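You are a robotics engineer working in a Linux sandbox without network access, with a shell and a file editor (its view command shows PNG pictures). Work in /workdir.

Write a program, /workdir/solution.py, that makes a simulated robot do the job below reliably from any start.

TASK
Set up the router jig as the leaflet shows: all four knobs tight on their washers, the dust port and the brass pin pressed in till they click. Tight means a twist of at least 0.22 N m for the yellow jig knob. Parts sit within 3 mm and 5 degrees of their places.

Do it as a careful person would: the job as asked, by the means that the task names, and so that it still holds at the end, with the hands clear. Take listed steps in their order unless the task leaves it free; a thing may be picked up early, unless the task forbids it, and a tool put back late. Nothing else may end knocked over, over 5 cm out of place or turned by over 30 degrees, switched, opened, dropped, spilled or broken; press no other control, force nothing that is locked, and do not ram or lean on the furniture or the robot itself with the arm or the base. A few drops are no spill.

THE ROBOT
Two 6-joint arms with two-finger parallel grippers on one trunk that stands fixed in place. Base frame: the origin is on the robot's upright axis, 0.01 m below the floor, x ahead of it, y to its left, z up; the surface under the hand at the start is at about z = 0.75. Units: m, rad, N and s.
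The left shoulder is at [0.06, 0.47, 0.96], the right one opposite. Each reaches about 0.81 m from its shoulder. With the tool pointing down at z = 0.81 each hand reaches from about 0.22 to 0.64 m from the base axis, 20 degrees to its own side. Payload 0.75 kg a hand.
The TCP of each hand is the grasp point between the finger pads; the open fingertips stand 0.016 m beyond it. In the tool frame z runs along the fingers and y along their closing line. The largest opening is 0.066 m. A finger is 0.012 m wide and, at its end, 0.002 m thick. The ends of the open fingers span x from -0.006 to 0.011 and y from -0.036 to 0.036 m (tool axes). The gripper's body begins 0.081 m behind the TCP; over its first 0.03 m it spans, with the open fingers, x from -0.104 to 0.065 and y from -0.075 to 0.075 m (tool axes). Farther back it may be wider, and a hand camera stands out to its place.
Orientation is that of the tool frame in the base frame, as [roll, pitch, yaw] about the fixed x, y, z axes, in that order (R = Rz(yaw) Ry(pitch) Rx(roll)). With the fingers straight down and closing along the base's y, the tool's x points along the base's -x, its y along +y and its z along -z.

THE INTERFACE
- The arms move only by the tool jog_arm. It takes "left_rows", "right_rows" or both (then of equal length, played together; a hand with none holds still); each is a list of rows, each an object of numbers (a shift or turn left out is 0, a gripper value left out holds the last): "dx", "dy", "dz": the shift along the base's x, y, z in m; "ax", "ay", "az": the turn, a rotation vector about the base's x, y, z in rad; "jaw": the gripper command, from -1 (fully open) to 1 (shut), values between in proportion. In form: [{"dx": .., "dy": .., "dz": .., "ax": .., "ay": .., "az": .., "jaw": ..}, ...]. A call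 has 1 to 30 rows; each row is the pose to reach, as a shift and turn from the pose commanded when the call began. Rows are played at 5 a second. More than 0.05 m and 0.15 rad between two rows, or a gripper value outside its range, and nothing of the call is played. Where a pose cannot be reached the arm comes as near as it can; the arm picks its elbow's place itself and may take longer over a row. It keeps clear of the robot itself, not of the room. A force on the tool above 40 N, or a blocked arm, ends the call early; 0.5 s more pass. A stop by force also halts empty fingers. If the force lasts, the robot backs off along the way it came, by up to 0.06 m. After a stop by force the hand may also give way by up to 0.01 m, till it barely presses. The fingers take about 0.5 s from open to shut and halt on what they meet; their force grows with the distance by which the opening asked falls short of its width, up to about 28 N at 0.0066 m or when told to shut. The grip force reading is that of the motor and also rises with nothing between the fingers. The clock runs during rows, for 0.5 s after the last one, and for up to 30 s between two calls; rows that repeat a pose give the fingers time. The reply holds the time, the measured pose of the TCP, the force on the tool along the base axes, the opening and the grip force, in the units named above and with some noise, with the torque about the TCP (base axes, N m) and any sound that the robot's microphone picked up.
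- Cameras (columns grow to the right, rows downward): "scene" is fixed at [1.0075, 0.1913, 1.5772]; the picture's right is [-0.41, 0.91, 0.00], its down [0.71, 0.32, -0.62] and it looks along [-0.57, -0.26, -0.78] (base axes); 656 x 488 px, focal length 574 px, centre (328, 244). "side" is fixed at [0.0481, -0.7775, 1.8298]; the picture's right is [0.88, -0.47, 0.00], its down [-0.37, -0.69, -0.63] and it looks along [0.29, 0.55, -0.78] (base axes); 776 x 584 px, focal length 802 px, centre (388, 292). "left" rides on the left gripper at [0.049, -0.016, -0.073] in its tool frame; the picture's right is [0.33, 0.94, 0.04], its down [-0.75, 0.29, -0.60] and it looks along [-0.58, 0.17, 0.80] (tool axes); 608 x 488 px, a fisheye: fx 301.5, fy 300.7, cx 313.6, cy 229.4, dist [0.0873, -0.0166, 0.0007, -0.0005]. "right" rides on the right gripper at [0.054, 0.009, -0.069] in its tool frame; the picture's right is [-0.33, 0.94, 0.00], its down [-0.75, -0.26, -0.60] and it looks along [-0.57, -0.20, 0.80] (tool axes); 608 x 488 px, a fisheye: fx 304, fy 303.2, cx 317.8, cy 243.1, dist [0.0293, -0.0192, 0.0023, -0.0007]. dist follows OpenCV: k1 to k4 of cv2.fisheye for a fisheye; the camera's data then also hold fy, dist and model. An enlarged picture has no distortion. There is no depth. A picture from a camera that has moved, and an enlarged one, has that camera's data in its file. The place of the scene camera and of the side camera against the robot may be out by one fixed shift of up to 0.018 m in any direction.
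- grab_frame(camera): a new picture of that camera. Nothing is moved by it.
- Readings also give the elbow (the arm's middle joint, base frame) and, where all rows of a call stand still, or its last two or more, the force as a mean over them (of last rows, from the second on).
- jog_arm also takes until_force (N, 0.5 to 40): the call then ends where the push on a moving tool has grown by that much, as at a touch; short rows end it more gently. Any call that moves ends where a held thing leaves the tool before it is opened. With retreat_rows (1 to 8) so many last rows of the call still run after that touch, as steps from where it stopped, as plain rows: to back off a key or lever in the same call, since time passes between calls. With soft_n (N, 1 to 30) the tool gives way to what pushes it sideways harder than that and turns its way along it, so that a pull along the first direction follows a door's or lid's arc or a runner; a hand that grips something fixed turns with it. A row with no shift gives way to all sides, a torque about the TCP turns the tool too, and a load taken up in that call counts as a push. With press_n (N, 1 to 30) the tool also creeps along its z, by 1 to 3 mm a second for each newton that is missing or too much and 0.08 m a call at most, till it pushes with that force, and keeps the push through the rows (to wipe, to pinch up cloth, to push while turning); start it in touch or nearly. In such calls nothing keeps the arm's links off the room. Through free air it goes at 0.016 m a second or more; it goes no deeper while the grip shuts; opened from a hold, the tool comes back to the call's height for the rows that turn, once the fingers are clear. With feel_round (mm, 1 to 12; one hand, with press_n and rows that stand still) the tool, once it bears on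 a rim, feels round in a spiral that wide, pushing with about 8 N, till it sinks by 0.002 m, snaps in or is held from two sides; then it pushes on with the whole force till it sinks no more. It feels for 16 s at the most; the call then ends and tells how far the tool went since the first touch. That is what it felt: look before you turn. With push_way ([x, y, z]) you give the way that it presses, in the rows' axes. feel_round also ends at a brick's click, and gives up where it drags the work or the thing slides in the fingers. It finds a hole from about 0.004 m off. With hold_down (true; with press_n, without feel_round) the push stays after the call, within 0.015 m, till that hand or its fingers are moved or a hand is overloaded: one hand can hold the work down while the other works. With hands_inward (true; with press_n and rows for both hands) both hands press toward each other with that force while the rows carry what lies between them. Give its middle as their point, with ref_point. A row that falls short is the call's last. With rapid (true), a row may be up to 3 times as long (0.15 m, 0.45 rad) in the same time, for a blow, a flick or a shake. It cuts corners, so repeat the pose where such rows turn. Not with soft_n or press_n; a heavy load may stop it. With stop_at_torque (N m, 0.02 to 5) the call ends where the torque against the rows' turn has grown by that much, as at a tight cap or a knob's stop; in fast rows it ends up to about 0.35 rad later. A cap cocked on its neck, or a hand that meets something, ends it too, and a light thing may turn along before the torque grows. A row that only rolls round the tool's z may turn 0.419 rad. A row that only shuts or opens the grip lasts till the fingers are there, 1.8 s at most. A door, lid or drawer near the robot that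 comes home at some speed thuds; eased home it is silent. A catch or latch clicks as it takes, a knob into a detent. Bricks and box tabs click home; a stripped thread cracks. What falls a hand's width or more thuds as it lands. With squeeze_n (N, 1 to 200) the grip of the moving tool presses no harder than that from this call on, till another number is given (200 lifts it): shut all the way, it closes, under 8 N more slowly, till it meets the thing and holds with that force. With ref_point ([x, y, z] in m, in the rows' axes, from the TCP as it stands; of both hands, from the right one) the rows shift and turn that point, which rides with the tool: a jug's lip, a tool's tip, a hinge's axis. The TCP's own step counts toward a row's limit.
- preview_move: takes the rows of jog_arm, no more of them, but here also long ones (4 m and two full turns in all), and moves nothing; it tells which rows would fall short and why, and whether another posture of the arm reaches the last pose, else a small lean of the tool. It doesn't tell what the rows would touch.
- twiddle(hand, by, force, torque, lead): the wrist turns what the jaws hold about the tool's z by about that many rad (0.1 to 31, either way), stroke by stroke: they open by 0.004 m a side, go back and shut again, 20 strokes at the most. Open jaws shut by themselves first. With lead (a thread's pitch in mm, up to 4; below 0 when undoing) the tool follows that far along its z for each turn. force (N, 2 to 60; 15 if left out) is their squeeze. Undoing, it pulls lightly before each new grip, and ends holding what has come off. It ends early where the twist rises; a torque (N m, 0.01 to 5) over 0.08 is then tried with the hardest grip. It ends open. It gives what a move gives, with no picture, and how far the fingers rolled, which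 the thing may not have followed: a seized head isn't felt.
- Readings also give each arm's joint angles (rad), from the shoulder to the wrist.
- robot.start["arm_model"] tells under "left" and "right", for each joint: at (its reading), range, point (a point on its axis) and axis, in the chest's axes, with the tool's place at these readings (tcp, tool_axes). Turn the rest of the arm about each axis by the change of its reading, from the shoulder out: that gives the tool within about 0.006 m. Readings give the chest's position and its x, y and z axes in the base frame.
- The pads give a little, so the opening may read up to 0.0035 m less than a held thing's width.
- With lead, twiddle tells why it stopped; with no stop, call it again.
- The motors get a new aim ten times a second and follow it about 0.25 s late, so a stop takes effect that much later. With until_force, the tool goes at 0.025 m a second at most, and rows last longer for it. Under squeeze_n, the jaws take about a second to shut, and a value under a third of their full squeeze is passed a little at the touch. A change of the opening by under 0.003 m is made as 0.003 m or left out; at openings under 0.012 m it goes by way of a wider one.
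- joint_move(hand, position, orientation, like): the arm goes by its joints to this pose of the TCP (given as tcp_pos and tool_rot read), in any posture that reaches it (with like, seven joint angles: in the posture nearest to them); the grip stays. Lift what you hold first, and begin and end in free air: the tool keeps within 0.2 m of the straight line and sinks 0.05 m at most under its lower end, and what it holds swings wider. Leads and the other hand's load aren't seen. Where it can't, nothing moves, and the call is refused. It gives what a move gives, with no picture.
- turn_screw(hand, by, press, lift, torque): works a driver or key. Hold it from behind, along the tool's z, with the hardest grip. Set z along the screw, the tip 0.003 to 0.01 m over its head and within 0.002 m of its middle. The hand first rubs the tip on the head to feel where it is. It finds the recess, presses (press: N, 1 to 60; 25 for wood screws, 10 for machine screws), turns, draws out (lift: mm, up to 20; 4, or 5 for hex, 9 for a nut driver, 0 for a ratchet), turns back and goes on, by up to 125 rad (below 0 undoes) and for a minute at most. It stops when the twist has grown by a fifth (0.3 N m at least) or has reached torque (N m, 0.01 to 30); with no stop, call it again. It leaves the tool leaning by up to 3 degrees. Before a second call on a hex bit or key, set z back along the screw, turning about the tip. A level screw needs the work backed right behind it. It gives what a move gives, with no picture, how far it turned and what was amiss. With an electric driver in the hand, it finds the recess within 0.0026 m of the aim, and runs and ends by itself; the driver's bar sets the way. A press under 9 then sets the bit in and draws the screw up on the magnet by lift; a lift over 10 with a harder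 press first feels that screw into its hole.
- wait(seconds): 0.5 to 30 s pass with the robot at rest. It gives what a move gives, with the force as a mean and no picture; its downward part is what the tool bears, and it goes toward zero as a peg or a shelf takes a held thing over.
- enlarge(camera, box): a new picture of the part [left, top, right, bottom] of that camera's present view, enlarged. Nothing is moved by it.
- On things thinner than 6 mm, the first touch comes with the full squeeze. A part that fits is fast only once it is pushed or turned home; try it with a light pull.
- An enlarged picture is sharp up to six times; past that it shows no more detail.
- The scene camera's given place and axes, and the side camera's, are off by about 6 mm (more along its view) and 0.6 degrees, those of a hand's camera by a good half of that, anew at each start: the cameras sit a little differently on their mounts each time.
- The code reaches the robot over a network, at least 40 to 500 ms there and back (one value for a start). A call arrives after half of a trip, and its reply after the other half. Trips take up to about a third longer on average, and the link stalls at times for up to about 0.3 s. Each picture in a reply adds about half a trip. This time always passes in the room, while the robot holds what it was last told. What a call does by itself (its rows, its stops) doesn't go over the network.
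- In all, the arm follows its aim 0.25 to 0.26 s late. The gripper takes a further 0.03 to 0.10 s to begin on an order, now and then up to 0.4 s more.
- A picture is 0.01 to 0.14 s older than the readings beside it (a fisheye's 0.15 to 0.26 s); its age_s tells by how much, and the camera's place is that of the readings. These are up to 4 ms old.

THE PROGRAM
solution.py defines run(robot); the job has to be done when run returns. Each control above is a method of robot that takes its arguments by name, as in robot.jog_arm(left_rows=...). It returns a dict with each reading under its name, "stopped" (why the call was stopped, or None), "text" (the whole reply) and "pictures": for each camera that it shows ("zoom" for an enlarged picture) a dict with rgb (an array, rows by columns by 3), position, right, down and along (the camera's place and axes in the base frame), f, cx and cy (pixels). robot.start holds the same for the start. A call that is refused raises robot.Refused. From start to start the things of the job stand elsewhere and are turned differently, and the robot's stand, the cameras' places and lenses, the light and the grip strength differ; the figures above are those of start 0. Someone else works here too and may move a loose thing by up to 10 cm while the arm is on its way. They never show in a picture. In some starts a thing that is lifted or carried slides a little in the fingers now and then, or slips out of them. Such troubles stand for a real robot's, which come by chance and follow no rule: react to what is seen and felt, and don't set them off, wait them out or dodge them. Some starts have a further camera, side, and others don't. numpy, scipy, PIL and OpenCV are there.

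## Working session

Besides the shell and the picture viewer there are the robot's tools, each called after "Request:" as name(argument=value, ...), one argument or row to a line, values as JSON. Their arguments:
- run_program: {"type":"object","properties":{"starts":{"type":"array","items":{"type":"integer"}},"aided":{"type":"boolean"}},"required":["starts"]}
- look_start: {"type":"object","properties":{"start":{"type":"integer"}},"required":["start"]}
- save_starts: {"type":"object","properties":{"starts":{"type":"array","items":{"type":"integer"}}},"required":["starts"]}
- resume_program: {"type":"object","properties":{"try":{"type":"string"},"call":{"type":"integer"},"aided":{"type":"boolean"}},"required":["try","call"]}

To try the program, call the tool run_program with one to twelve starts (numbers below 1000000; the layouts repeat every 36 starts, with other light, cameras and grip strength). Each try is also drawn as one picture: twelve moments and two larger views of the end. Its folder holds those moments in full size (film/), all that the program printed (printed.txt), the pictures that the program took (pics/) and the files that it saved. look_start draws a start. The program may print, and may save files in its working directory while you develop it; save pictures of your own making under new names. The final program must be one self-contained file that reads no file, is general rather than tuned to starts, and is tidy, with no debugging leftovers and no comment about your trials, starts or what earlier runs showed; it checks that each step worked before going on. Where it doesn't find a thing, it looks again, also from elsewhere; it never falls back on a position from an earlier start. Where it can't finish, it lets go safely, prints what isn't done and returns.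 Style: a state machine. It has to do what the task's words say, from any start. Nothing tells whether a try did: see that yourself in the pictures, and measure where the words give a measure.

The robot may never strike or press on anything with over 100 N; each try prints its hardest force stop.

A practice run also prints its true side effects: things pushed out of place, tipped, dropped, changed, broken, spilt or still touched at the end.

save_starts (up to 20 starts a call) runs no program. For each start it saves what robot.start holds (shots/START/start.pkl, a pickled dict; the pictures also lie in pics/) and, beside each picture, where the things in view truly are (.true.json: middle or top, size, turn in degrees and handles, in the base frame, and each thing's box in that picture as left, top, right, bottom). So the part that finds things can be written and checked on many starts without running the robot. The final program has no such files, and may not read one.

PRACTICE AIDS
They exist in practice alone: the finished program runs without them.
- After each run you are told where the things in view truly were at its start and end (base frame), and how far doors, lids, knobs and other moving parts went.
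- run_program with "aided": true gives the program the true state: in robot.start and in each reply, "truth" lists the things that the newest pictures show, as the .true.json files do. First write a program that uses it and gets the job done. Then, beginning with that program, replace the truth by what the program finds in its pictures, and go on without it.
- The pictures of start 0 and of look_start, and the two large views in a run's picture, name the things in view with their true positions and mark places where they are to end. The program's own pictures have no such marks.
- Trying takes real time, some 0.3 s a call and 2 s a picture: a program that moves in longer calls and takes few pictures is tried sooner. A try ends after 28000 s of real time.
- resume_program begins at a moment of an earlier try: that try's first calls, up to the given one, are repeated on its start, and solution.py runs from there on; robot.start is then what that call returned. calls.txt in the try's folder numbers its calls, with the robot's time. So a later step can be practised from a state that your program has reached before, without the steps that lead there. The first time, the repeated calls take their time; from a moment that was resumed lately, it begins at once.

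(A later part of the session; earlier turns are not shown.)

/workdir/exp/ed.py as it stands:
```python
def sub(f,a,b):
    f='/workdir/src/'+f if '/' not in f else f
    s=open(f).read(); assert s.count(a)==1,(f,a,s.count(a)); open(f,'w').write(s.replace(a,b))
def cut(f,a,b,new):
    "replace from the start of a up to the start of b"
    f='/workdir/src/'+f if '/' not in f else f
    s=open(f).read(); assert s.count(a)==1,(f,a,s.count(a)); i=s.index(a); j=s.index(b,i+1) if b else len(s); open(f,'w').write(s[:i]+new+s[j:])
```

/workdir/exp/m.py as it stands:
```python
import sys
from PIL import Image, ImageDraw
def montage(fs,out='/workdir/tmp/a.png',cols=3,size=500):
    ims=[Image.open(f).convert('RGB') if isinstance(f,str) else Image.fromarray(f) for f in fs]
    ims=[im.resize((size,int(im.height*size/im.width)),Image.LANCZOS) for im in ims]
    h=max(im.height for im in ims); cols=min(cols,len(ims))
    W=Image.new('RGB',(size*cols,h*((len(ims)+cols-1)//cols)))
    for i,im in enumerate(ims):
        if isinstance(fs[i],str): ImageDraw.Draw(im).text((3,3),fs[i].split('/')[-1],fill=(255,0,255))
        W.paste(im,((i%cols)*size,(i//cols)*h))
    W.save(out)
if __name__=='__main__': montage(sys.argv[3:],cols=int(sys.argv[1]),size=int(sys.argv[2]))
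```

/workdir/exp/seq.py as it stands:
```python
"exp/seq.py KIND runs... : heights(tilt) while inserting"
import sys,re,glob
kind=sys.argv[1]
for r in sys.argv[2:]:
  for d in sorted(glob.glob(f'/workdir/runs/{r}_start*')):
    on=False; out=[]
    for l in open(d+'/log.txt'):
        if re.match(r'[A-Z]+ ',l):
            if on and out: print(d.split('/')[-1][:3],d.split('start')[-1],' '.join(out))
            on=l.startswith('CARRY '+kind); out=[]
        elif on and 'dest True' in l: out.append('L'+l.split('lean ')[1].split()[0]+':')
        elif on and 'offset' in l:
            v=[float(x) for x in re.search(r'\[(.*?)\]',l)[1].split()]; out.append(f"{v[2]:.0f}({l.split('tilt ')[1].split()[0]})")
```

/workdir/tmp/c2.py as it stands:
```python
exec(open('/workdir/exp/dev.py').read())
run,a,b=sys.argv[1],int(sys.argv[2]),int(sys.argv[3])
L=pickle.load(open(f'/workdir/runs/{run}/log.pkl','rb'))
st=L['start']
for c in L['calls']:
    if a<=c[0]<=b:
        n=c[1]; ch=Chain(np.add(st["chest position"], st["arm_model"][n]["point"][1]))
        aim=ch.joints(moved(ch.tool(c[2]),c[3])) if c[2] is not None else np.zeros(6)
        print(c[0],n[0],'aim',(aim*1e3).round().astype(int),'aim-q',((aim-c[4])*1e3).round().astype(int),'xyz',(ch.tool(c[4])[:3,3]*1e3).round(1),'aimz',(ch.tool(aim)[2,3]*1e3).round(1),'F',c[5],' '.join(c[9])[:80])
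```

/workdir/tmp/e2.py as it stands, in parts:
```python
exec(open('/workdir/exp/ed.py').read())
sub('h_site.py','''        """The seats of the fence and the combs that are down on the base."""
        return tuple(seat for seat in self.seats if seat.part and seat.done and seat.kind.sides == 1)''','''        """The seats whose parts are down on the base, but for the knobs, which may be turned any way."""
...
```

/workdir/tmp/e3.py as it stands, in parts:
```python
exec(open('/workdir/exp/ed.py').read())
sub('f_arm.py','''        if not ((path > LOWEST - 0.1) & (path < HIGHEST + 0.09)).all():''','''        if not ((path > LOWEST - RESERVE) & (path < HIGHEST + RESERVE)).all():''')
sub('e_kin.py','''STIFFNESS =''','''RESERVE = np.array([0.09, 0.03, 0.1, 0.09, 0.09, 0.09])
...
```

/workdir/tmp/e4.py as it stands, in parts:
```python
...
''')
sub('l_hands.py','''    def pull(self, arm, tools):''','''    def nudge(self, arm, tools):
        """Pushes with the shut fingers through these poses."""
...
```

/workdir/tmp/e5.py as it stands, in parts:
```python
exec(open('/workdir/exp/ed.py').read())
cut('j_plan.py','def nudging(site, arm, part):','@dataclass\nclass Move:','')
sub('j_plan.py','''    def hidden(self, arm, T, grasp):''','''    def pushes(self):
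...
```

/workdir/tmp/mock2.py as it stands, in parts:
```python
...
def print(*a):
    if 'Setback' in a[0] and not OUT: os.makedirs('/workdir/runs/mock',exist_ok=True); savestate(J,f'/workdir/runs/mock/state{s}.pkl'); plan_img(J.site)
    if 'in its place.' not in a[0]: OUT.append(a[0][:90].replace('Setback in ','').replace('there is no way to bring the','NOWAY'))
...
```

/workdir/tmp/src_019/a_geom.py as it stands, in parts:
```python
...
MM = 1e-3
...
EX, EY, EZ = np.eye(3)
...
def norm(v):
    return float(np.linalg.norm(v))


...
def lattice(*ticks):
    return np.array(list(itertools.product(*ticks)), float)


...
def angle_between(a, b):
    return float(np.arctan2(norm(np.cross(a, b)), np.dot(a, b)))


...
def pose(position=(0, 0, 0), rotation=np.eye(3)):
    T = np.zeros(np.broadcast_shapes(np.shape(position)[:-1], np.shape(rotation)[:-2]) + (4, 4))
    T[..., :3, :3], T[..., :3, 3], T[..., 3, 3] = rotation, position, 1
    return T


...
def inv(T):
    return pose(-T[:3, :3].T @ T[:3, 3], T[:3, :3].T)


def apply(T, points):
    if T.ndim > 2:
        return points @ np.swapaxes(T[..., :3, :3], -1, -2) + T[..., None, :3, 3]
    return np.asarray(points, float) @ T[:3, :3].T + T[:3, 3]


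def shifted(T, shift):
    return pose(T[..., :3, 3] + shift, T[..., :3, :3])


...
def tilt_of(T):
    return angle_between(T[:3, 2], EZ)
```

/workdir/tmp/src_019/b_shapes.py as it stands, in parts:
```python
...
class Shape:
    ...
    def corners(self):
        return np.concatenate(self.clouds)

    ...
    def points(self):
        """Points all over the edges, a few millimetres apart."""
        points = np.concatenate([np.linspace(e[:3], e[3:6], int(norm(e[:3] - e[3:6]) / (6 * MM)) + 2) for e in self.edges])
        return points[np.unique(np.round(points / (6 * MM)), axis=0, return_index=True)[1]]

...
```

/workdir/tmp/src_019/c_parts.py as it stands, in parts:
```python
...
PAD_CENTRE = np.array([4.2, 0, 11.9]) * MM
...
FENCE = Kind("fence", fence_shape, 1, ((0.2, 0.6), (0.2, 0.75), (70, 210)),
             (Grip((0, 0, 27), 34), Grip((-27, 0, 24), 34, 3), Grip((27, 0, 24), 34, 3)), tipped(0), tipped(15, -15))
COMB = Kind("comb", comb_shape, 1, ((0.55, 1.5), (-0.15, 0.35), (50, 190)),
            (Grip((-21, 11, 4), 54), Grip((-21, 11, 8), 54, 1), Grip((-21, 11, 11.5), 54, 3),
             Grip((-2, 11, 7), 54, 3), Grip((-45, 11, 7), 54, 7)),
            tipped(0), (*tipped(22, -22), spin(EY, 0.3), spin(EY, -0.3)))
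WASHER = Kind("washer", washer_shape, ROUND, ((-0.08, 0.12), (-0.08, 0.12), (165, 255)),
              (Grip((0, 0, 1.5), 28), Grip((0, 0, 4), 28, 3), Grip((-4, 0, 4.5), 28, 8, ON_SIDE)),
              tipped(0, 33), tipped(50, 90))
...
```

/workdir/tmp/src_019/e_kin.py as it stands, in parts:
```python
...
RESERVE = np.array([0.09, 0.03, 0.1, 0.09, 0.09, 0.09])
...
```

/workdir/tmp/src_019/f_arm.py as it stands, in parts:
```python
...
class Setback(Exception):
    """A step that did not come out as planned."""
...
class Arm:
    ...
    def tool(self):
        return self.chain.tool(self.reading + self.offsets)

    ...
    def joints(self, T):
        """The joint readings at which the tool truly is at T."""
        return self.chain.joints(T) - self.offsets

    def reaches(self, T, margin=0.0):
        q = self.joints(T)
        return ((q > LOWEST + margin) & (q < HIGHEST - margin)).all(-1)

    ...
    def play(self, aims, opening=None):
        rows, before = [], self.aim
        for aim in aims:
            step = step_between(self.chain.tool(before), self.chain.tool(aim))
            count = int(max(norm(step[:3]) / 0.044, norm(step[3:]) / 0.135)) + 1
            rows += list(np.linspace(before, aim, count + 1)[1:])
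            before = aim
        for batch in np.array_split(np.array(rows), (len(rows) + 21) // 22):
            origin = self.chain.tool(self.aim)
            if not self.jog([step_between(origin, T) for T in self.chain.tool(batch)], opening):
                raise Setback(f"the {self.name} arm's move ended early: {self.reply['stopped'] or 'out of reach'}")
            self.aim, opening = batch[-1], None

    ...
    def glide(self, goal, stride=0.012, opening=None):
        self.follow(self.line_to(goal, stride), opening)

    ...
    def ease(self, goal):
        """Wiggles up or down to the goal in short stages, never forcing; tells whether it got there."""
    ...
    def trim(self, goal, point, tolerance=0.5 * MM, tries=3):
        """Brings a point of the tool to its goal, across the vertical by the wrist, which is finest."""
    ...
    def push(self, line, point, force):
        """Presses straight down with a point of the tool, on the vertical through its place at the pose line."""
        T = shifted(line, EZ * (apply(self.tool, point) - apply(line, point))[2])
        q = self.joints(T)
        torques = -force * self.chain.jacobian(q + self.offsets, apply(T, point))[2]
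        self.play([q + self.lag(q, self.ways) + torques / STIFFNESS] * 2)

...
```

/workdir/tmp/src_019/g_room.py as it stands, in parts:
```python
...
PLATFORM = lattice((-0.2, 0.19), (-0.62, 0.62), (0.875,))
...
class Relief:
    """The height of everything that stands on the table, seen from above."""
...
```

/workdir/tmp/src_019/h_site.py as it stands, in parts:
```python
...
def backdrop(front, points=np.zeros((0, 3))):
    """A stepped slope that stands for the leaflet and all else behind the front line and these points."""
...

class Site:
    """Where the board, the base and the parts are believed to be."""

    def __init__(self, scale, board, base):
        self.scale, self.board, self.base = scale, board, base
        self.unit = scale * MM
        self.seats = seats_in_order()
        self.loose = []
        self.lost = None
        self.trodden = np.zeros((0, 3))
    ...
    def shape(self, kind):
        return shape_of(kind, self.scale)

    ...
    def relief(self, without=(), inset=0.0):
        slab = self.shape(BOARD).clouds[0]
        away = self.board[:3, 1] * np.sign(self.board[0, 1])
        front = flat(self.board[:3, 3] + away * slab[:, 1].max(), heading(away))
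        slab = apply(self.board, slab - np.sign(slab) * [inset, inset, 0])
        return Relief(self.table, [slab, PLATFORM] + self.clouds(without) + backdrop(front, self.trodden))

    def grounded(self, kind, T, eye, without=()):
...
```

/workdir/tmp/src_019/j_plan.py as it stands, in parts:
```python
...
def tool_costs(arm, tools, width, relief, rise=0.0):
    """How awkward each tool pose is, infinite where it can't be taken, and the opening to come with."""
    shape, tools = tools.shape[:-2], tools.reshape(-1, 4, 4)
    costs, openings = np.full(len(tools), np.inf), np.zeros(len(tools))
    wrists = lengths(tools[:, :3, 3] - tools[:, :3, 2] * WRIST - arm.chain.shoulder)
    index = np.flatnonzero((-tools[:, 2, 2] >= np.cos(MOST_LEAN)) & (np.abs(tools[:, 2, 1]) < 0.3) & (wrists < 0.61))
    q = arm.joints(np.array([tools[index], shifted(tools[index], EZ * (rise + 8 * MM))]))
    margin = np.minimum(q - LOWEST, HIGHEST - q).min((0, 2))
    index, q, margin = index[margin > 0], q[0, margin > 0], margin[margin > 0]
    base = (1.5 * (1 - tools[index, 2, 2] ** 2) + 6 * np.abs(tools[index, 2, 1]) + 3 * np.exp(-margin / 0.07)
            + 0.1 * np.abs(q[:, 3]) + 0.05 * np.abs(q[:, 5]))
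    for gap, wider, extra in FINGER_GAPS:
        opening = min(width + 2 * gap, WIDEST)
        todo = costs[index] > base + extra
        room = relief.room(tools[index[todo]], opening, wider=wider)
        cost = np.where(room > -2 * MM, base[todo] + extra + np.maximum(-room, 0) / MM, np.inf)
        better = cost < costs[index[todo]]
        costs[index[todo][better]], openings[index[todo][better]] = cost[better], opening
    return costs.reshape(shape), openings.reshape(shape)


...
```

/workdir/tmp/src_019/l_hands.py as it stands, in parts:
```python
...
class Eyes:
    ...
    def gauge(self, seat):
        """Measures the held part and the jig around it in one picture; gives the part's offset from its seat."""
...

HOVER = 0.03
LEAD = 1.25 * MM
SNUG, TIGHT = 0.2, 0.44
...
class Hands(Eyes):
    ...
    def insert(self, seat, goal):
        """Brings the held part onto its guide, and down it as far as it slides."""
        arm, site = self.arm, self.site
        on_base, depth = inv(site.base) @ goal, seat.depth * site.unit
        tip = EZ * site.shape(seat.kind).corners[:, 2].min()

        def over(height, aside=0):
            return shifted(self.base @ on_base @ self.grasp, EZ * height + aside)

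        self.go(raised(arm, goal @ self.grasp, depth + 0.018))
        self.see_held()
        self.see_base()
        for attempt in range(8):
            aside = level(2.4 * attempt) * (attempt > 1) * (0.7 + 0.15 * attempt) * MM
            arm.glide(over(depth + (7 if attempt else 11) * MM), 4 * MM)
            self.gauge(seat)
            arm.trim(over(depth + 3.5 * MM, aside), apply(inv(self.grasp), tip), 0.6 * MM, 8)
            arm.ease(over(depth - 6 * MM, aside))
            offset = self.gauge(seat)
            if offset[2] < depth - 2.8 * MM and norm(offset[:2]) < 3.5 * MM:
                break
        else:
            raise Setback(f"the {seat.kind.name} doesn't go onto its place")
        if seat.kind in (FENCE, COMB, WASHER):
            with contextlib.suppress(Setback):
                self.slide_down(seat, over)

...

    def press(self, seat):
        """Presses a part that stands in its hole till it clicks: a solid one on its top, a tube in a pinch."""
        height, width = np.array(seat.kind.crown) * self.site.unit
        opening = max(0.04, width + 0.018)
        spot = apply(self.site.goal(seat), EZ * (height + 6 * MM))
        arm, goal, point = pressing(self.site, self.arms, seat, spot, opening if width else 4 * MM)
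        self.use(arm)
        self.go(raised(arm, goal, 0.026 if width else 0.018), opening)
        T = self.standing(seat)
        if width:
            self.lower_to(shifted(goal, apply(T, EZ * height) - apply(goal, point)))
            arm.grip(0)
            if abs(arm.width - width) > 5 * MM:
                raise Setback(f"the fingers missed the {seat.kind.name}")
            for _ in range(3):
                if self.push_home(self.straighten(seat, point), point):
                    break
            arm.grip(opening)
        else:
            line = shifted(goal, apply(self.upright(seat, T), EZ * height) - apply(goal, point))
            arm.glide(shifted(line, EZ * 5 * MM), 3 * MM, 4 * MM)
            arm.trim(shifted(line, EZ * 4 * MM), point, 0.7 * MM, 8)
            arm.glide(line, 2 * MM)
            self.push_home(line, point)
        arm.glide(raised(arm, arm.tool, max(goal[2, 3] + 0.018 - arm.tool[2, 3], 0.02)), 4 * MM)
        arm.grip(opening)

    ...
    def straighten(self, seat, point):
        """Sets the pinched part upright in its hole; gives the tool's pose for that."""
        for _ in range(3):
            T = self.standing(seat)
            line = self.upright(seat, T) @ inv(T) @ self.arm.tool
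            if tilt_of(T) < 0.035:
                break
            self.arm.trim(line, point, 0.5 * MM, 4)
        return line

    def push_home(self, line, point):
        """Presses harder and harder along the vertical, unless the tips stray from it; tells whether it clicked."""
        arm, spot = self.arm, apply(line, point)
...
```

View /workdir/tmp/a.png

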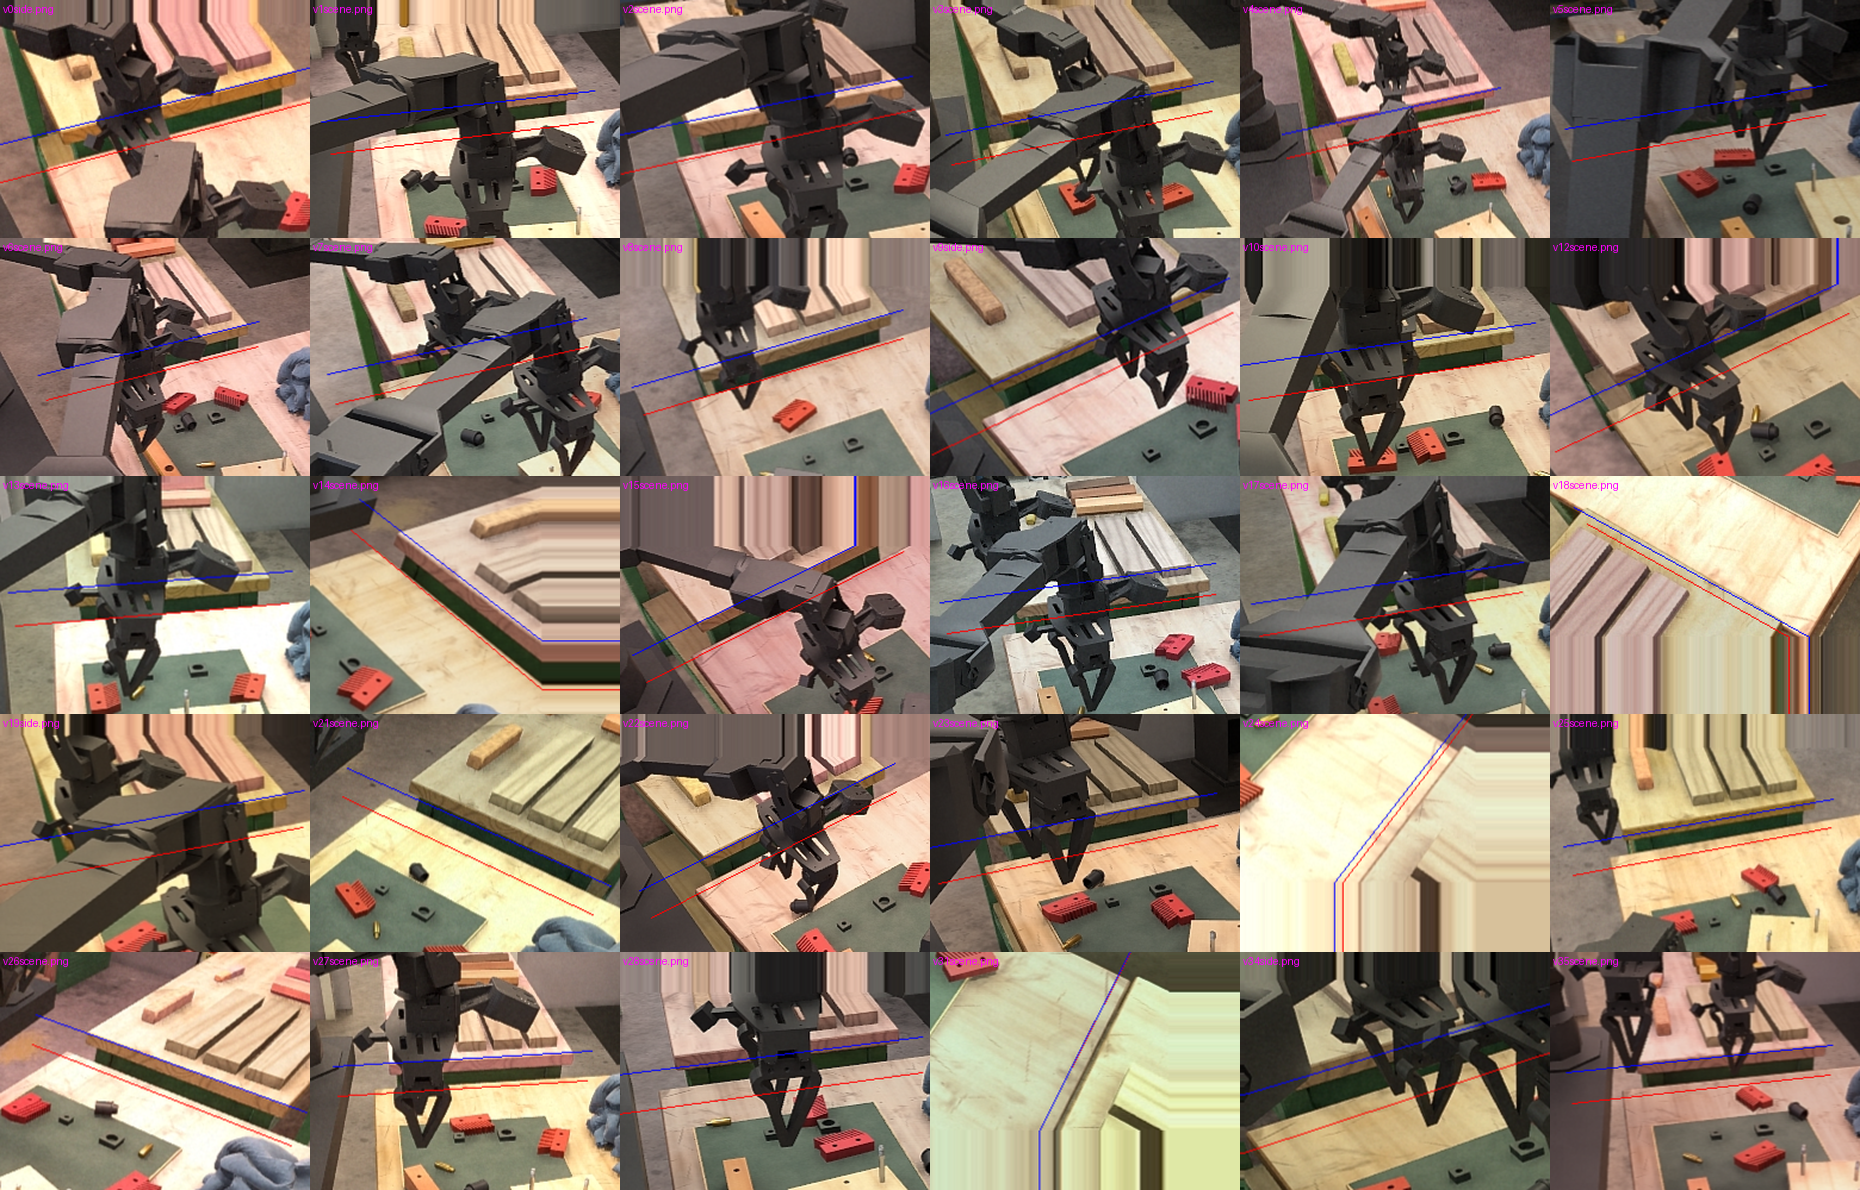

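```bash
cd /workdir && cat > tmp/ed5.py <<'EOF'
exec(open('/workdir/exp/ed.py').read())
sub('h_site.py','''class Site:
''','''def flanks(front, points):
    """Steps that stand for the furniture beyond the table's two ends, and beyond these points."""
    clouds = []
    for side in (1, -1):
        end = np.max(side * apply(inv(front), points)[:, 1] + 0.035, initial=0.555)
        clouds += [apply(front, lattice((-0.6, 0.4), (side * (end + step), side), (z,))) for step, z in ((0, 0.075), (0.04, 0.12))]
    return clouds


class Site:
''')
sub('h_site.py','''        return Relief(self.table, [slab, PLATFORM] + self.clouds(without) + backdrop(front, self.trodden))
''','''        surroundings = [slab, PLATFORM] + backdrop(front, self.trodden) + flanks(front, self.trodden)
        return Relief(self.table, surroundings + self.clouds(without))
''')
sub('f_arm.py','''        rows, before = [], self.aim
        for aim in aims:''','''        if np.isnan(aims).any():
            raise Setback(f"the {self.name} arm doesn't reach that far")
        rows, before = [], self.aim
        for aim in aims:''')
sub('f_arm.py','''        T = shifted(line, EZ * (apply(self.tool, point) - apply(line, point))[2])
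''','''        T = shifted(line, EZ * min((apply(self.tool, point) - apply(line, point))[2], 2 * MM))
''')
sub('l_hands.py','''            if tilt_of(T) < 0.035:
                break
            self.arm.trim(line, point, 0.5 * MM, 4)
        return line
''','''            self.arm.trim(line, point, 0.5 * MM, 4)
            if tilt_of(T) < 0.035:
                break
        return shifted(self.arm.tool, apply(line, point) - apply(self.arm.tool, point))
''')
cut('l_hands.py','''            offset = self.gauge(seat)
            if offset[2] < depth - 2.8''','''    def press(self, seat):''','''            if self.is_threaded(seat) and (seat.kind not in SLIDING or self.slide_down(seat, over) or self.is_threaded(seat)):
                return
        raise Setback(f"the {seat.kind.name} doesn't go onto its place")

    def is_threaded(self, seat):
        """Looks whether the held part has found its guide."""
        offset = self.gauge(seat)
        return offset[2] < seat.depth * self.site.unit - 2.8 * MM and norm(offset[:2]) < 3.5 * MM

    def slide_down(self, seat, over):
        """Eases the held part down its stud; where it catches, lifts, levels and centres it. Tells if it got down."""
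        arm, axis, aside = self.arm, self.arm.tool[:3, 2], np.zeros(3)
        least_bend = min(arm.reading[2], 0.58) - 0.04

        def aim(height):
            T = over(height, aside)
            if arm.reaches(T, -RESERVE / 2) and arm.joints(T)[2] > least_bend and angle_between(T[:3, 2], axis) < 0.12:
                return T
            return pose(T[:3, 3], arm.tool[:3, :3])

        with contextlib.suppress(Setback):
            for _ in range(7):
                arm.ease(aim(-1.5 * MM))
                height = self.gauge(seat)[2]
                if height < (4.5 if seat.kind is WASHER else 1.5) * MM:
                    return True
                height += min(0.7 * tilt_of(self.held_pose) * self.site.shape(seat.kind).corners[:, 0].max(), 5 * MM)
                arm.glide(aim(height + 4 * MM), 2 * MM)
                aside = 0.5 * aside - self.base[:3, :2] @ self.gauge(seat)[:2].clip(-MM, MM)
                arm.trim(aim(height + 3 * MM), PAD_CENTRE, 0.7 * MM, 2)
        return False

''')
sub('l_hands.py','''HOVER = 0.03
''','''SLIDING = (FENCE, COMB, WASHER)
HOVER = 0.03
''')
sub('j_plan.py','''+ 3 * np.exp(-margin / 0.07)
            + 0.1''','''+ 3 * np.exp(-margin / 0.07)
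            + np.exp((0.4 - q[:, 2]) / 0.2) + 0.1''')
EOF
python3 tmp/ed5.py; grep -n "def seats_in_order" -A14 src/c_parts.py; sed -n '/def gauge/,/^$/p;/def see_held/,/^$/p' src/l_hands.py; grep -n "no way" -B28 -A14 runs/019_start30/log.txt | grep -v "cand\|-> \| id " | cut -c1-170
```

```text
227:def seats_in_order():
228-    """The seats in the order of the leaflet."""
229-    fence = Seat(FENCE, (0, FENCE_STUDS[0][1], 0), FENCE_STUD_HEIGHT)
230-    port = Seat(PORT, (PORT_HOLE[0], fence.spot[1] + PORT_HOLE[1], FENCE_HEIGHT), 10, fence)
231-    combs = [Seat(COMB, (*spot, 0), COMB_STUD_HEIGHT) for spot in COMB_STUDS]
232-    washers = [Seat(WASHER, (*spot, FENCE_HEIGHT), fence.depth - FENCE_HEIGHT, fence) for spot in FENCE_STUDS]
233-    washers += [Seat(WASHER, (*comb.spot[:2], COMB_HEIGHT), comb.depth - COMB_HEIGHT, comb) for comb in combs]
234-    knobs = [Seat(KNOB, (*w.spot[:2], w.spot[2] + WASHER_HEIGHT), w.depth - WASHER_HEIGHT, w) for w in washers]
235-    return [Seat(PIN, (*PIN_HOLE, 0), 11), fence, port, *combs, *washers, *knobs]
236-
    def see_held(self, view=None):
        """Measures how the part lies in the fingers, where it can slide and swivel but stays between them."""
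        tool, kind = self.arm.tool, self.part.kind
        if self.arm.width < 4 * MM:
            raise Setback(f"the {kind.name} is no longer in the fingers")
        shape, hiding, pads = self.site.shape(kind), self.in_the_way([self.part]), apply(tool, PAD_CENTRE)
        view = view or self.arm.look(apply(self.held_pose, shape.points), 0.012)
        across = self.planned_grasp[:3, 1]
        grasp = turned(self.grasp, rot_between(self.grasp[:3, 1], across), apply(self.grasp, PAD_CENTRE))
        expected = tool @ inv(shifted(grasp, across * (across @ (self.planned_grasp - grasp)[:3, 3])))
        to_pads = np.kron(np.eye(2), tool[:3, :3].T)
        to_pads[:3, 3:] = tool[:3, :3].T @ np.cross(np.eye(3), pads - expected[:3, 3]).T
        fit = Fit(expected)
        for axes, angles in (([EY], (0, 4, 9)), ([EY, EX, EZ, tool[2, :3]], (7, 15, 24)), ([EY], (36, 50, 70, 90))):
            guesses = [turned(expected, spin(tool[:3, :3] @ axis, side * angle * DEG), pads)
                       for axis in axes for angle in angles for side in (1, -1)]
            other = match(shape, guesses, view, to_pads.T @ IN_HAND @ to_pads, 8 * MM, hiding)
            if other.support < SHOWN + 0.1:
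                other = shake(shape, other, view, hiding, gain=0.07)
            if other.points > max(0.5 * fit.points, 25) and other.support > fit.support + 0.05:
                fit = other
            if fit.support > SHOWN + 0.1:
                break
        unmoved = norm((fit.T - expected)[:3, 3]) < 3 * MM and angle_between(fit.T[:3, 2], expected[:3, 2]) < 8 * DEG
        if fit.support < (0.4 if unmoved else SHOWN):
            raise Setback(f"the {kind.name} doesn't show in the fingers")
        self.grasp = inv(fit.T) @ tool
        if angle_between(self.grasp[:3, 1], across) > 3 * DEG or abs(across @ (self.grasp - grasp)[:3, 3]) > 2 * MM:
            self.planned_grasp = self.grasp

    def gauge(self, seat):
        """Measures the held part and the jig around it in one picture; gives the part's offset from its seat."""
        view = self.arm.look(apply(self.held_pose, self.site.shape(seat.kind).points), 0.03)
        self.see_held(view)
        fit = refine(self.site.jig(), self.base, [view], STEADY, 20, self.on_the_jig())
        if fit.support > SHOWN:
            self.base = fit.T
            self.site.set_base(fit.T)
        return self.offset(seat, self.held_pose)

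133-   #24 washer sup=0.93/0.92 n=344 d=[ 0.6  0.9 -1.3] [-5.  1. -3.]
134-    trim [0.2 0.3 0.6] [-1.  2. -2.] call 289
135-    jog290  q6=-0.85 w=25.6 g=32.7 F [-0.8, -0.9, 2.4] M [-0.15, 0.14, 0.05] []
136-   #25 washer sup=0.79/0.73 n=311 d=[0.3 1.5 0.6] [ 2. -5.  1.]
137-CARRY brass pin call=292 real=687 cpu=87
138-    dest False [ 560.1 -400.1  745. ] lean 0 cam -0.0
139-CHOOSE brass pin call=301 real=701 cpu=87
140-    plan brass pin seat NONE
141-    mover from [485.3 -77.3 -88.4] [((88, -38), [424.0, -112.0, -104.0]), ((-110, 55), [387.0, -162.0, -108.0]), ((-52, -38), [388.0, -174.0, -107.0])] []
142-PULL brass pin call=301 real=709 cpu=95
143-   #26 jig sup=0.91/0.79 n=305 d=[0.1 0.1 0. ] [3. 2. 4.]
144-    trim [-0.4 -0.1 -0.2] [1. 0. 1.] call 308
145-    jog309  q6=-1.20 w=7.2 g=33.2 F [-0.2, 1.2, 3.8] M [-0.04, 0.07, -0.01] []
146-   #27 jig sup=0.94/0.91 n=314 d=[ 1.6 -1.2 -0.4] [  0.   0. -18.]
147-    base now [ 424.5 -114.9 -105.5]
148-CHOOSE brass pin call=322 real=744 cpu=95
149-    plan brass pin seat NONE
150-    mover from [ 424.5 -114.9 -105.5] [((110, 55), [408.0, -188.0, -119.0])] []
151-PULL brass pin call=322 real=753 cpu=103
152-   #28 jig sup=0.90/0.80 n=263 d=[-1.   0.5 -0.5] [ 1. -0. -1.]
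153-    trim [-0.5 -0.1 -0.9] [ 0.  3. -1.] call 333
154-    jog334  q6=0.81 w=7.2 g=32.8 F [-2.1, -1.4, 2.9] M [0.02, 0.22, -0.04] []
155-   #29 jig sup=0.93/0.90 n=332 d=[1.8 0.6 0.4] [  1.  -0. -12.]
156-    base now [ 408.9 -187.1 -119.2]
157-CHOOSE brass pin call=347 real=789 cpu=103
158-    plan brass pin seat NONE
159-    mover from [ 408.9 -187.1 -119.2] [] []
160-    plan brass pin seat NONE
161:>> Setback in CHOOSE: there is no way to bring the brass pin to its place
162-RECOVER brass pin call=347 real=798 cpu=111
163-   #30 jig sup=0.94/0.91 n=333 d=[-0.2 -0.6 -0.9] [ 0. -0.  1.]
164-SEARCH brass pin call=352 real=806 cpu=111
168-CHOOSE brass pin call=359 real=817 cpu=113
169-    plan brass pin seat left 8.2 at [429.5 111.9 751.9] lean 1 open 25
170-TAKE brass pin call=359 real=818 cpu=114
171-   #32 brass pin sup=0.74/0.69 n=246 d=[-1.6 -0.2 -0.7] [8. 8. 1.]
172-    trim [-0.2  0.4 -0.5] [ 3. -1. -1.] call 369
173-    jog370  q6=0.56 w=12.0 g=32.7 F [-9.0, 6.7, 3.7] M [-0.15, -0.08, 0.05] []
174-   #33 brass pin sup=0.86/0.84 n=206 d=[ 0.1 -0.  -0.2] [0. 4. 1.]
175-CARRY brass pin call=372 real=835 cpu=115
```

```bash
cd /workdir && grep -n "knob is not in its place" -B42 -A40 runs/019_start32/log.txt | grep -v "cand\|-> " | cut -c1-150
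```

```text
335-    jog625  q6=2.69 w=25.0 g=28.1 F [-12.2, -3.6, 2.6] M [0.0, -0.25, -0.03] []
336-   #110 washer sup=0.89/0.85 n=266 d=[0.5 0.3 0.6] [ 5. -5.  0.]
337-CARRY washer call=627 real=1189 cpu=92
338-    dest True [450.9  66.  783.1] lean 30 cam 0.5
339-   #111 washer sup=0.95/0.93 n=263 d=[ 0.  -0.   0.2] [-0.  0. -0.]
340-   #112 jig sup=0.88/0.85 n=493 d=[0.7 1.3 0.4] [1. 0. 4.]
341-   #113 washer sup=0.92/0.86 n=139 d=[ 0.1  0.  -0.1] [ 4. -4. -1.]
342-    offset [-3.   0.9 32.8] tilt 1 F [-8.2, -10.7, 1.8]
343-    trim [-0.4 -0.7  0.7] [ 2.  7. -0.] call 641
344-   #114 washer sup=0.95/0.89 n=139 d=[0.1 0.  0. ] [ 3. -3. -1.]
345-    offset [-0.1  0.9 13.3] tilt 5 F [-3.3, -3.5, 2.4]
346-   #115 washer sup=0.97/0.94 n=93 d=[0.1 0.  0. ] [ 2. -3. -0.]
347-    offset [ 0.8 -0.3 -0. ] tilt 6 F [-7.8, -10.0, 5.7]
348-CHECK washer call=648 real=1243 cpu=93
349-   #116 jig sup=0.88/0.86 n=511 d=[-0.5  0.   0.1] [0. 0. 2.]
350-   #117 inspect True sup=0.90 n=284 [ 0.5 -0.   0.6] tilt 4
351->> The washer is in its place.
352-CHOOSE washer call=650 real=1246 cpu=94
353-    plan knob seat left 0.6 at [319.7 -69.9 734. ] lean 14 open 45
354-TAKE knob call=650 real=1247 cpu=94
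355-   #118 knob sup=0.75/0.64 n=354 d=[ 0.3 -0.9  0.7] [ 21. -10.  -1.]
356-    trim [-0.4 -0.8 -0.4] [-6.  3. -1.] call 664
357-    jog665  q6=1.02 w=33.1 g=27.5 F [2.7, -7.5, 1.1] M [-0.07, -0.1, 0.03] []
358-   #119 knob sup=0.71/0.54 n=302 d=[-0.3  0.4 -0.8] [4. 8. 6.]
359-CARRY knob call=667 real=1271 cpu=96
360-    dest True [328.8 192.4 812.2] lean 15 cam -0.3
361-   #120 knob sup=0.67/0.53 n=300 d=[ 0.3  0.3 -0.1] [7. 5. 5.]
362-   #121 jig sup=0.82/0.76 n=434 d=[-0.  -2.2  0.4] [-0.  0. -3.]
363-   #122 knob sup=0.75/0.63 n=161 d=[0.3 0.3 0. ] [7. 1. 9.]
364-    offset [ 1.  -1.2 23.1] tilt 5 F [1.6, -1.0, 3.1]
365-    trim [-0.3 -0.6 -1.5] [ 2. -4. -1.] call 682
366-   #123 knob sup=0.77/0.61 n=161 d=[0.4 0.3 0. ] [ 2. -7. 11.]
367-    offset [-1.1 -0.3  7.9] tilt 4 F [-4.6, 3.3, 9.9]
368-CHECK knob call=686 real=1316 cpu=97
369-   #124 jig sup=0.83/0.75 n=490 d=[ 1.  -0.9  0.7] [-0.  0.  1.]
370-   #125 inspect False sup=0.18 n=369 [-0.6 -0.1  7.6] tilt 117
371-   #126 jig sup=0.84/0.82 n=549 d=[-0.2  0.5  0.5] [-1.  0.  1.]
372-   #127 inspect False sup=0.15 n=435 [ 0.1  0.7 11.2] tilt 2
373-   #128 jig sup=0.83/0.78 n=854 d=[0.8 0.7 0.1] [-1.  1. -3.]
374-   #129 inspect False sup=0.12 n=423 [ 0.1 -0.7  3.8] tilt 119
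375-   #130 jig sup=0.79/0.68 n=451 d=[-0.7 -1.3  0.1] [-0.  0.  4.]
376-   #131 inspect False sup=0.12 n=427 [-1.1  0.8  7.4] tilt 122
377:>> Setback in CHECK: the knob is not in its place
378-RECOVER knob call=700 real=1351 cpu=108
379-   #132 jig sup=0.84/0.82 n=574 d=[0.5 0.9 0.1] [-0. -0. -2.]
380-SEARCH knob call=705 real=1358 cpu=109
386-   #133 id knob sup=0.68 tint=1.00 at=[386.5 169.  746.1] tilt=42 h=-6.8
389-   #134 id knob sup=0.55 tint=0.00 at=[385.8 170.5 745.6] tilt=19 h=-7.0
392-   #135 id knob sup=0.59 tint=1.00 at=[400.3 154.9 753.1] tilt=53 h=-6.4
399-   #136 id knob sup=0.61 tint=1.00 at=[374.  148.  746.8] tilt=32 h=-6.0
400-   #137 id knob sup=0.53 tint=1.00 at=[364.8 152.6 754.2] tilt=50 h=-6.6
403-   #138 id knob sup=0.61 tint=1.00 at=[374.3 149.8 747.7] tilt=32 h=-6.8
404-   #139 id knob sup=0.58 tint=1.00 at=[378.  157.1 752.1] tilt=40 h=-6.9
407-   #140 id knob sup=0.58 tint=1.00 at=[380.5 168.1 749. ] tilt=44 h=-6.6
408-   #141 id knob sup=0.57 tint=1.00 at=[381.8 167.1 751.2] tilt=45 h=-6.4
411-   #142 id knob sup=0.53 tint=0.98 at=[380.5 165.4 768.1] tilt=30 h=-6.1
412-   #143 id knob sup=0.66 tint=1.00 at=[382.8 168.4 748.5] tilt=51 h=-6.9
```

```bash
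cd /workdir && python3 tmp/c2.py 019_start32 680 687; python3 exp/seq.py knob 019 | awk '{printf "%s:%s%s ", $2,$3,$NF}'; echo; cd runs/019_start32;  python3 /workdir/exp/m.py 4 480 see121.jpg see122.jpg see123.jpg see124.jpg see126.jpg see133.jpg see143.jpg; awk 'NR>412 && NR<560' log.txt | grep -v "cand\|-> \| id " | cut -c1-130 | head -50
```

```text
680 l aim [ 809  142 2153   23  565    5] aim-q [ 8  1  3 -5 -9  8] xyz [323.3 194.3 858.8] aimz 858.2 F [0.4, -0.1, 3.0] 
681 l aim [ 811  142 2153   22  563    7] aim-q [ 5 -3  3 -6 -9  7] xyz [321.9 193.  857.4] aimz 858.3 F [0.0, 0.6, 2.8] 
682 l aim [ 811  142 2153   12  560   13] aim-q [ 3 -5  3 -5 -7  4] xyz [322.8 192.8 856.9] aimz 858.4 F [-0.7, -0.3, 3.3] 
683 l aim [ 801  161 2160   24  536   -4] aim-q [ -2   2   1  -9 -10  10] xyz [322.5 193.5 851. ] aimz 850.4 F [-4.6, 3.3, 9.9] 
685 l aim [ 801  161 2160   24  536   -4] aim-q [ -2   2   1 -13 -10  15] xyz [322.2 193.2 851. ] aimz 850.4 F [0.5, -0.2, 0.4] 
686 l aim [ 801   57 2113   24  651  -11] aim-q [  0 -32 -18   1   5   1] xyz [322.2 195.8 880.1] aimz 897.6 F [0.3, 1.4, -5.5] 
14:L1:8(31) 14:L46:7(7) 14:L1:8(22) 14:L20:8(15) 24:L1:7(38) 24:L30:7(6) 24:L2:7(39) 24:L10:6(15) 28:L1:6(47) 28:L49:8(23) 28:L1:7(14) 28:L20:7(11) 29:L3:8(27) 29:L14:8(15) 29:L1:8(16) 29:L5:8(19) 30:L3:8(46) 30:L2:8(26) 30:L2:8(36) 30:L0:8(21) 31:L0:7(34) 31:L25:7(14) 31:L10:7(12) 31:L36:6(7) 32:L15:8(4) 32:L39:8(3) 32:L4:7(3) 32:L40:8(7) 32:L0:8(22) 33:L40:8(14) 33:L0:8(36) 33:L20:8(25) 33:L20:8(22) 34:L3:7(32) 34:L0:6(24) 35:L0:7(19) 35:L5:7(21) 35:L0:8(35) 35:L45:8(11) 8:L1:6(26) 8:L10:8(10) 8:L30:6(12) 9:L5:8(33) 9:L20:8(17) 9:L10:7(6) 9:L35:8(10) 
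CHOOSE knob call=819 real=1691 cpu=212
    plan knob seat right 1.8 at [ 510.5 -207.4  743.7] lean 41 open 45
TAKE knob call=819 real=1691 cpu=212
   #158 knob sup=0.83/0.80 n=292 d=[-0.   0.8 -0.5] [-33.  -7.  -3.]
    trim [-0.2  0.2  1. ] [-6. -2.  0.] call 831
    jog832  q6=-2.06 w=33.1 g=27.9 F [-10.6, -2.9, 3.6] M [0.0, -0.09, -0.05] []
   #159 knob sup=0.76/0.60 n=299 d=[-0.1  0.4 -0.3] [ 9.  2. -0.]
CARRY knob call=834 real=1714 cpu=213
    dest True [328.8 191.3 812.2] lean 39 cam -0.6
   #160 knob sup=0.67/0.44 n=300 d=[ 0.1  0.2 -0.1] [ 1. -1. -1.]
   #161 jig sup=0.76/0.64 n=516 d=[0.9 0.9 0. ] [0. 1. 1.]
   #162 knob sup=0.76/0.68 n=151 d=[ 0.1  0.2 -0. ] [ 2. -0. -0.]
    offset [-1.6  1.1 16.7] tilt 16 F [-5.4, -12.3, 1.2]
    trim [ 0.1 -0.5  0.1] [-4.  3.  1.] call 843
   #163 knob sup=0.77/0.66 n=154 d=[ 0.1  0.1 -0. ] [ 4. -1. -0.]
    offset [ 0.4 -2.5  9.4] tilt 11 F [-1.9, -2.5, 2.3]
   #164 knob sup=0.77/0.68 n=155 d=[ 0.1 -0.1  0. ] [-2.  1.  1.]
    offset [-1.6  0.4 13.7] tilt 12 F [1.9, 4.3, -4.2]
    trim [0.  1.5 2. ] [6. 4. 0.] call 856
   #165 knob sup=0.76/0.68 n=153 d=[0.1 0.  0. ] [ 3. -1. -2.]
    offset [0.9 2.  7.9] tilt 3 F [-0.6, 1.8, 5.4]
CHECK knob call=861 real=1796 cpu=214
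   #166 jig sup=0.80/0.75 n=460 d=[0.1 0.3 1.3] [ 1.  1. -1.]
   #167 inspect True sup=0.72 n=324 [0.4 0.1 7.2] tilt 4
TIGHTEN knob call=863 real=1799 cpu=215
   #168 jig sup=0.82/0.76 n=438 d=[-2.  -2.7 -0.1] [-0.  1. -4.]
   #169 inspect True sup=0.73 n=411 [ 0.4 -0.1  7.4] tilt 18
    trim [0.3 0.3 0.3] [-4. -2. -2.] call 874
    jog875  q6=2.11 w=33.1 g=27.8 F [0.2, 1.1, 3.6] M [-0.02, -0.06, 0.03] []
    jog877 {'stop_at_torque': 0.44} q6=-2.69 w=33.1 g=28.2 F [0.0, -3.0, 6.8] M [0.55, -0.1, 0.05] []
   #170 jig sup=0.77/0.66 n=393 d=[-0.1  0.5 -0.8] [-0.  1.  1.]
   #171 inspect True sup=0.74 n=387 [0.  0.1 7. ] tilt 19
    trim [-0.4 -0.5  1. ] [-2.  0.  3.] call 884
    jog885  q6=2.55 w=33.1 g=27.7 F [-1.5, 1.5, -1.1] M [-0.07, 0.03, -0.03] []
    jog887 {'stop_at_torque': 0.44} q6=-2.68 w=33.1 g=28.4 F [-2.2, 1.9, 1.5] M [0.4, -0.28, 0.1] []
   #172 jig sup=0.80/0.74 n=414 d=[-0.2  0.3  0.1] [ 0. -1.  9.]
   #173 inspect True sup=0.75 n=384 [ 0.  -0.3  5.8] tilt 28
    trim [ 0.4 -0.3 -0.5] [-4. -0. -2.] call 896
    jog897  q6=2.53 w=33.1 g=27.8 F [1.7, -3.5, 6.3] M [0.18, -0.14, 0.0] []
    jog899 {'stop_at_torque': 0.44} q6=-2.69 w=33.1 g=27.5 F [-0.3, -2.1, 4.0] M [0.56, -0.02, 0.01] []
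   #174 jig sup=0.81/0.75 n=405 d=[-0.5 -0.1 -0.8] [ 0. -1. -2.]
   #175 inspect True sup=0.73 n=377 [-0.3 -0.4  5.2] tilt 33
    trim [-0.5 -0.3  0.3] [-4. -0. -4.] call 905
    jog906  q6=2.54 w=33.1 g=27.7 F [0.7, 0.4, -0.3] M [-0.03, -0.16, -0.05] []
    jog908 {'stop_at_torque': 0.44} q6=-2.69 w=33.1 g=28.0 F [-1.8, 1.7, 1.9] M [0.17, 0.0, 0.05] []
   #176 jig sup=0.84/0.80 n=410 d=[ 0.8  0.1 -0. ] [-0.  0.  8.]
   #177 inspect True sup=0.74 n=376 [ 0.4 -0.1  3.5] tilt 15
    trim [ 0.2  0.  -0.1] [2. 2. 0.] call 914
    jog915  q6=2.54 w=33.1 g=28.3 F [-2.6, 1.3, 0.8] M [0.02, 0.32, -0.04] []
    jog917 {'stop_at_torque': 0.44} q6=-2.68 w=33.1 g=28.1 F [-4.2, 4.1, 1.0] M [0.31, -0.38, 0.0] []
```

View /workdir/tmp/a.png

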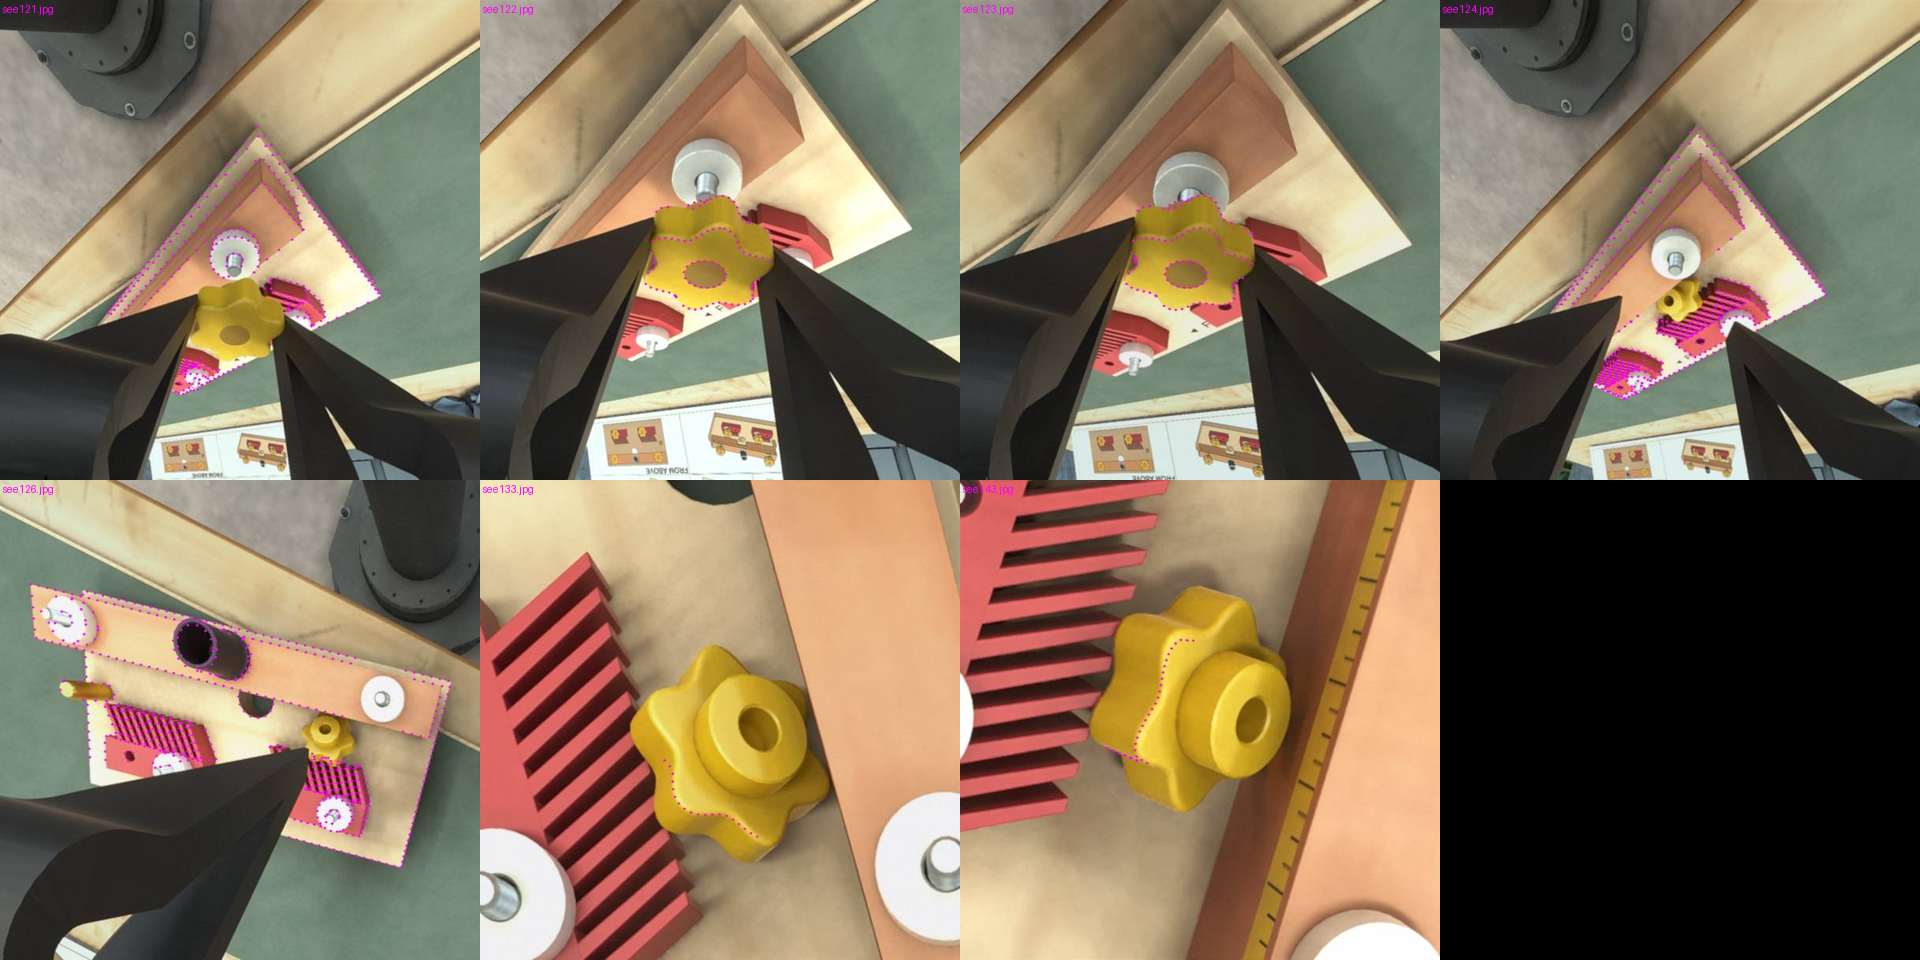

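```bash
cd /workdir && python3 tmp/c2.py 019_start32 670 679; cat > solution.py <<'EOF'
def run(robot):
    r=robot.grab_frame(camera="left")
    for t in r["truth"]:
        m=t.get("middle") or t.get("top")
        if ("knob" in t["name"] or "washer" in t["name"]) and m[0]<0.35 and m[1]>0.15: print({k:v for k,v in t.items() if k!='box'})
EOF
sed -n 1,16p src/l_hands.py
```

```text
673 l aim [ 808  126 2141   19  601   13] aim-q [ 7 -1  5 -2 -6  3] xyz [324.1 194.4 866.3] aimz 865.7 F [1.6, -1.0, 3.1] 
675 l aim [ 811  142 2153   24  568   -3] aim-q [10 -1  4 -6 -8  9] xyz [323.  194.3 858.2] aimz 857.9 F [0.9, -1.5, 3.3] 
676 l aim [ 813  142 2153   24  565    3] aim-q [  8  -5   3  -6 -11  15] xyz [321.4 193.8 856.4] aimz 858.1 F [-0.2, 2.6, 2.5] 
677 l aim [ 813  109 2153   16  559   15] aim-q [  1 -38   3   2 -10   1] xyz [321.6 192.2 856.8] aimz 871.4 F [3.7, -3.4, -4.2] 
678 l aim [ 801  105 2153   29  573   -3] aim-q [  2 -35   4  -6   1  11] xyz [324.  193.6 859.6] aimz 871.9 F [4.1, -5.5, -4.3] 
679 l aim [ 806  139 2153   23  573    3] aim-q [ 5 -1  3 -3 -6  6] xyz [322.9 195.  858.9] aimz 859.0 F [-0.7, 0.1, 2.6] 

# ---------------------------------------------------------------- looking round

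SHOWN = CLEAR = 0.55
ON_TABLE = doubt([6 * MM, 6 * MM, 3 * MM], [0.08, 0.08, 0.15])
IN_HAND = doubt([1.0 * MM, 0.4 * MM, 1.0 * MM], [0.03, 0.06, 0.02])
LEVEL = doubt([5 * MM, 5 * MM, 2 * MM], [0.003, 0.003, 0.03])
ON_GUIDE = doubt([0.7 * MM, 0.7 * MM, 3 * MM], [0.04, 0.04, 0.15])
STEADY = doubt([1.5 * MM, 1.5 * MM, 0.7 * MM], [0.002, 0.002, 0.005])


def park(arm, relief):
    travel(arm, pose(arm.chain.shoulder + [0.27, -0.04 * arm.chain.side, 0.1], DOWN), relief, opening=WIDEST)


def face(arm, targets, distance, relief, variety=0):
```

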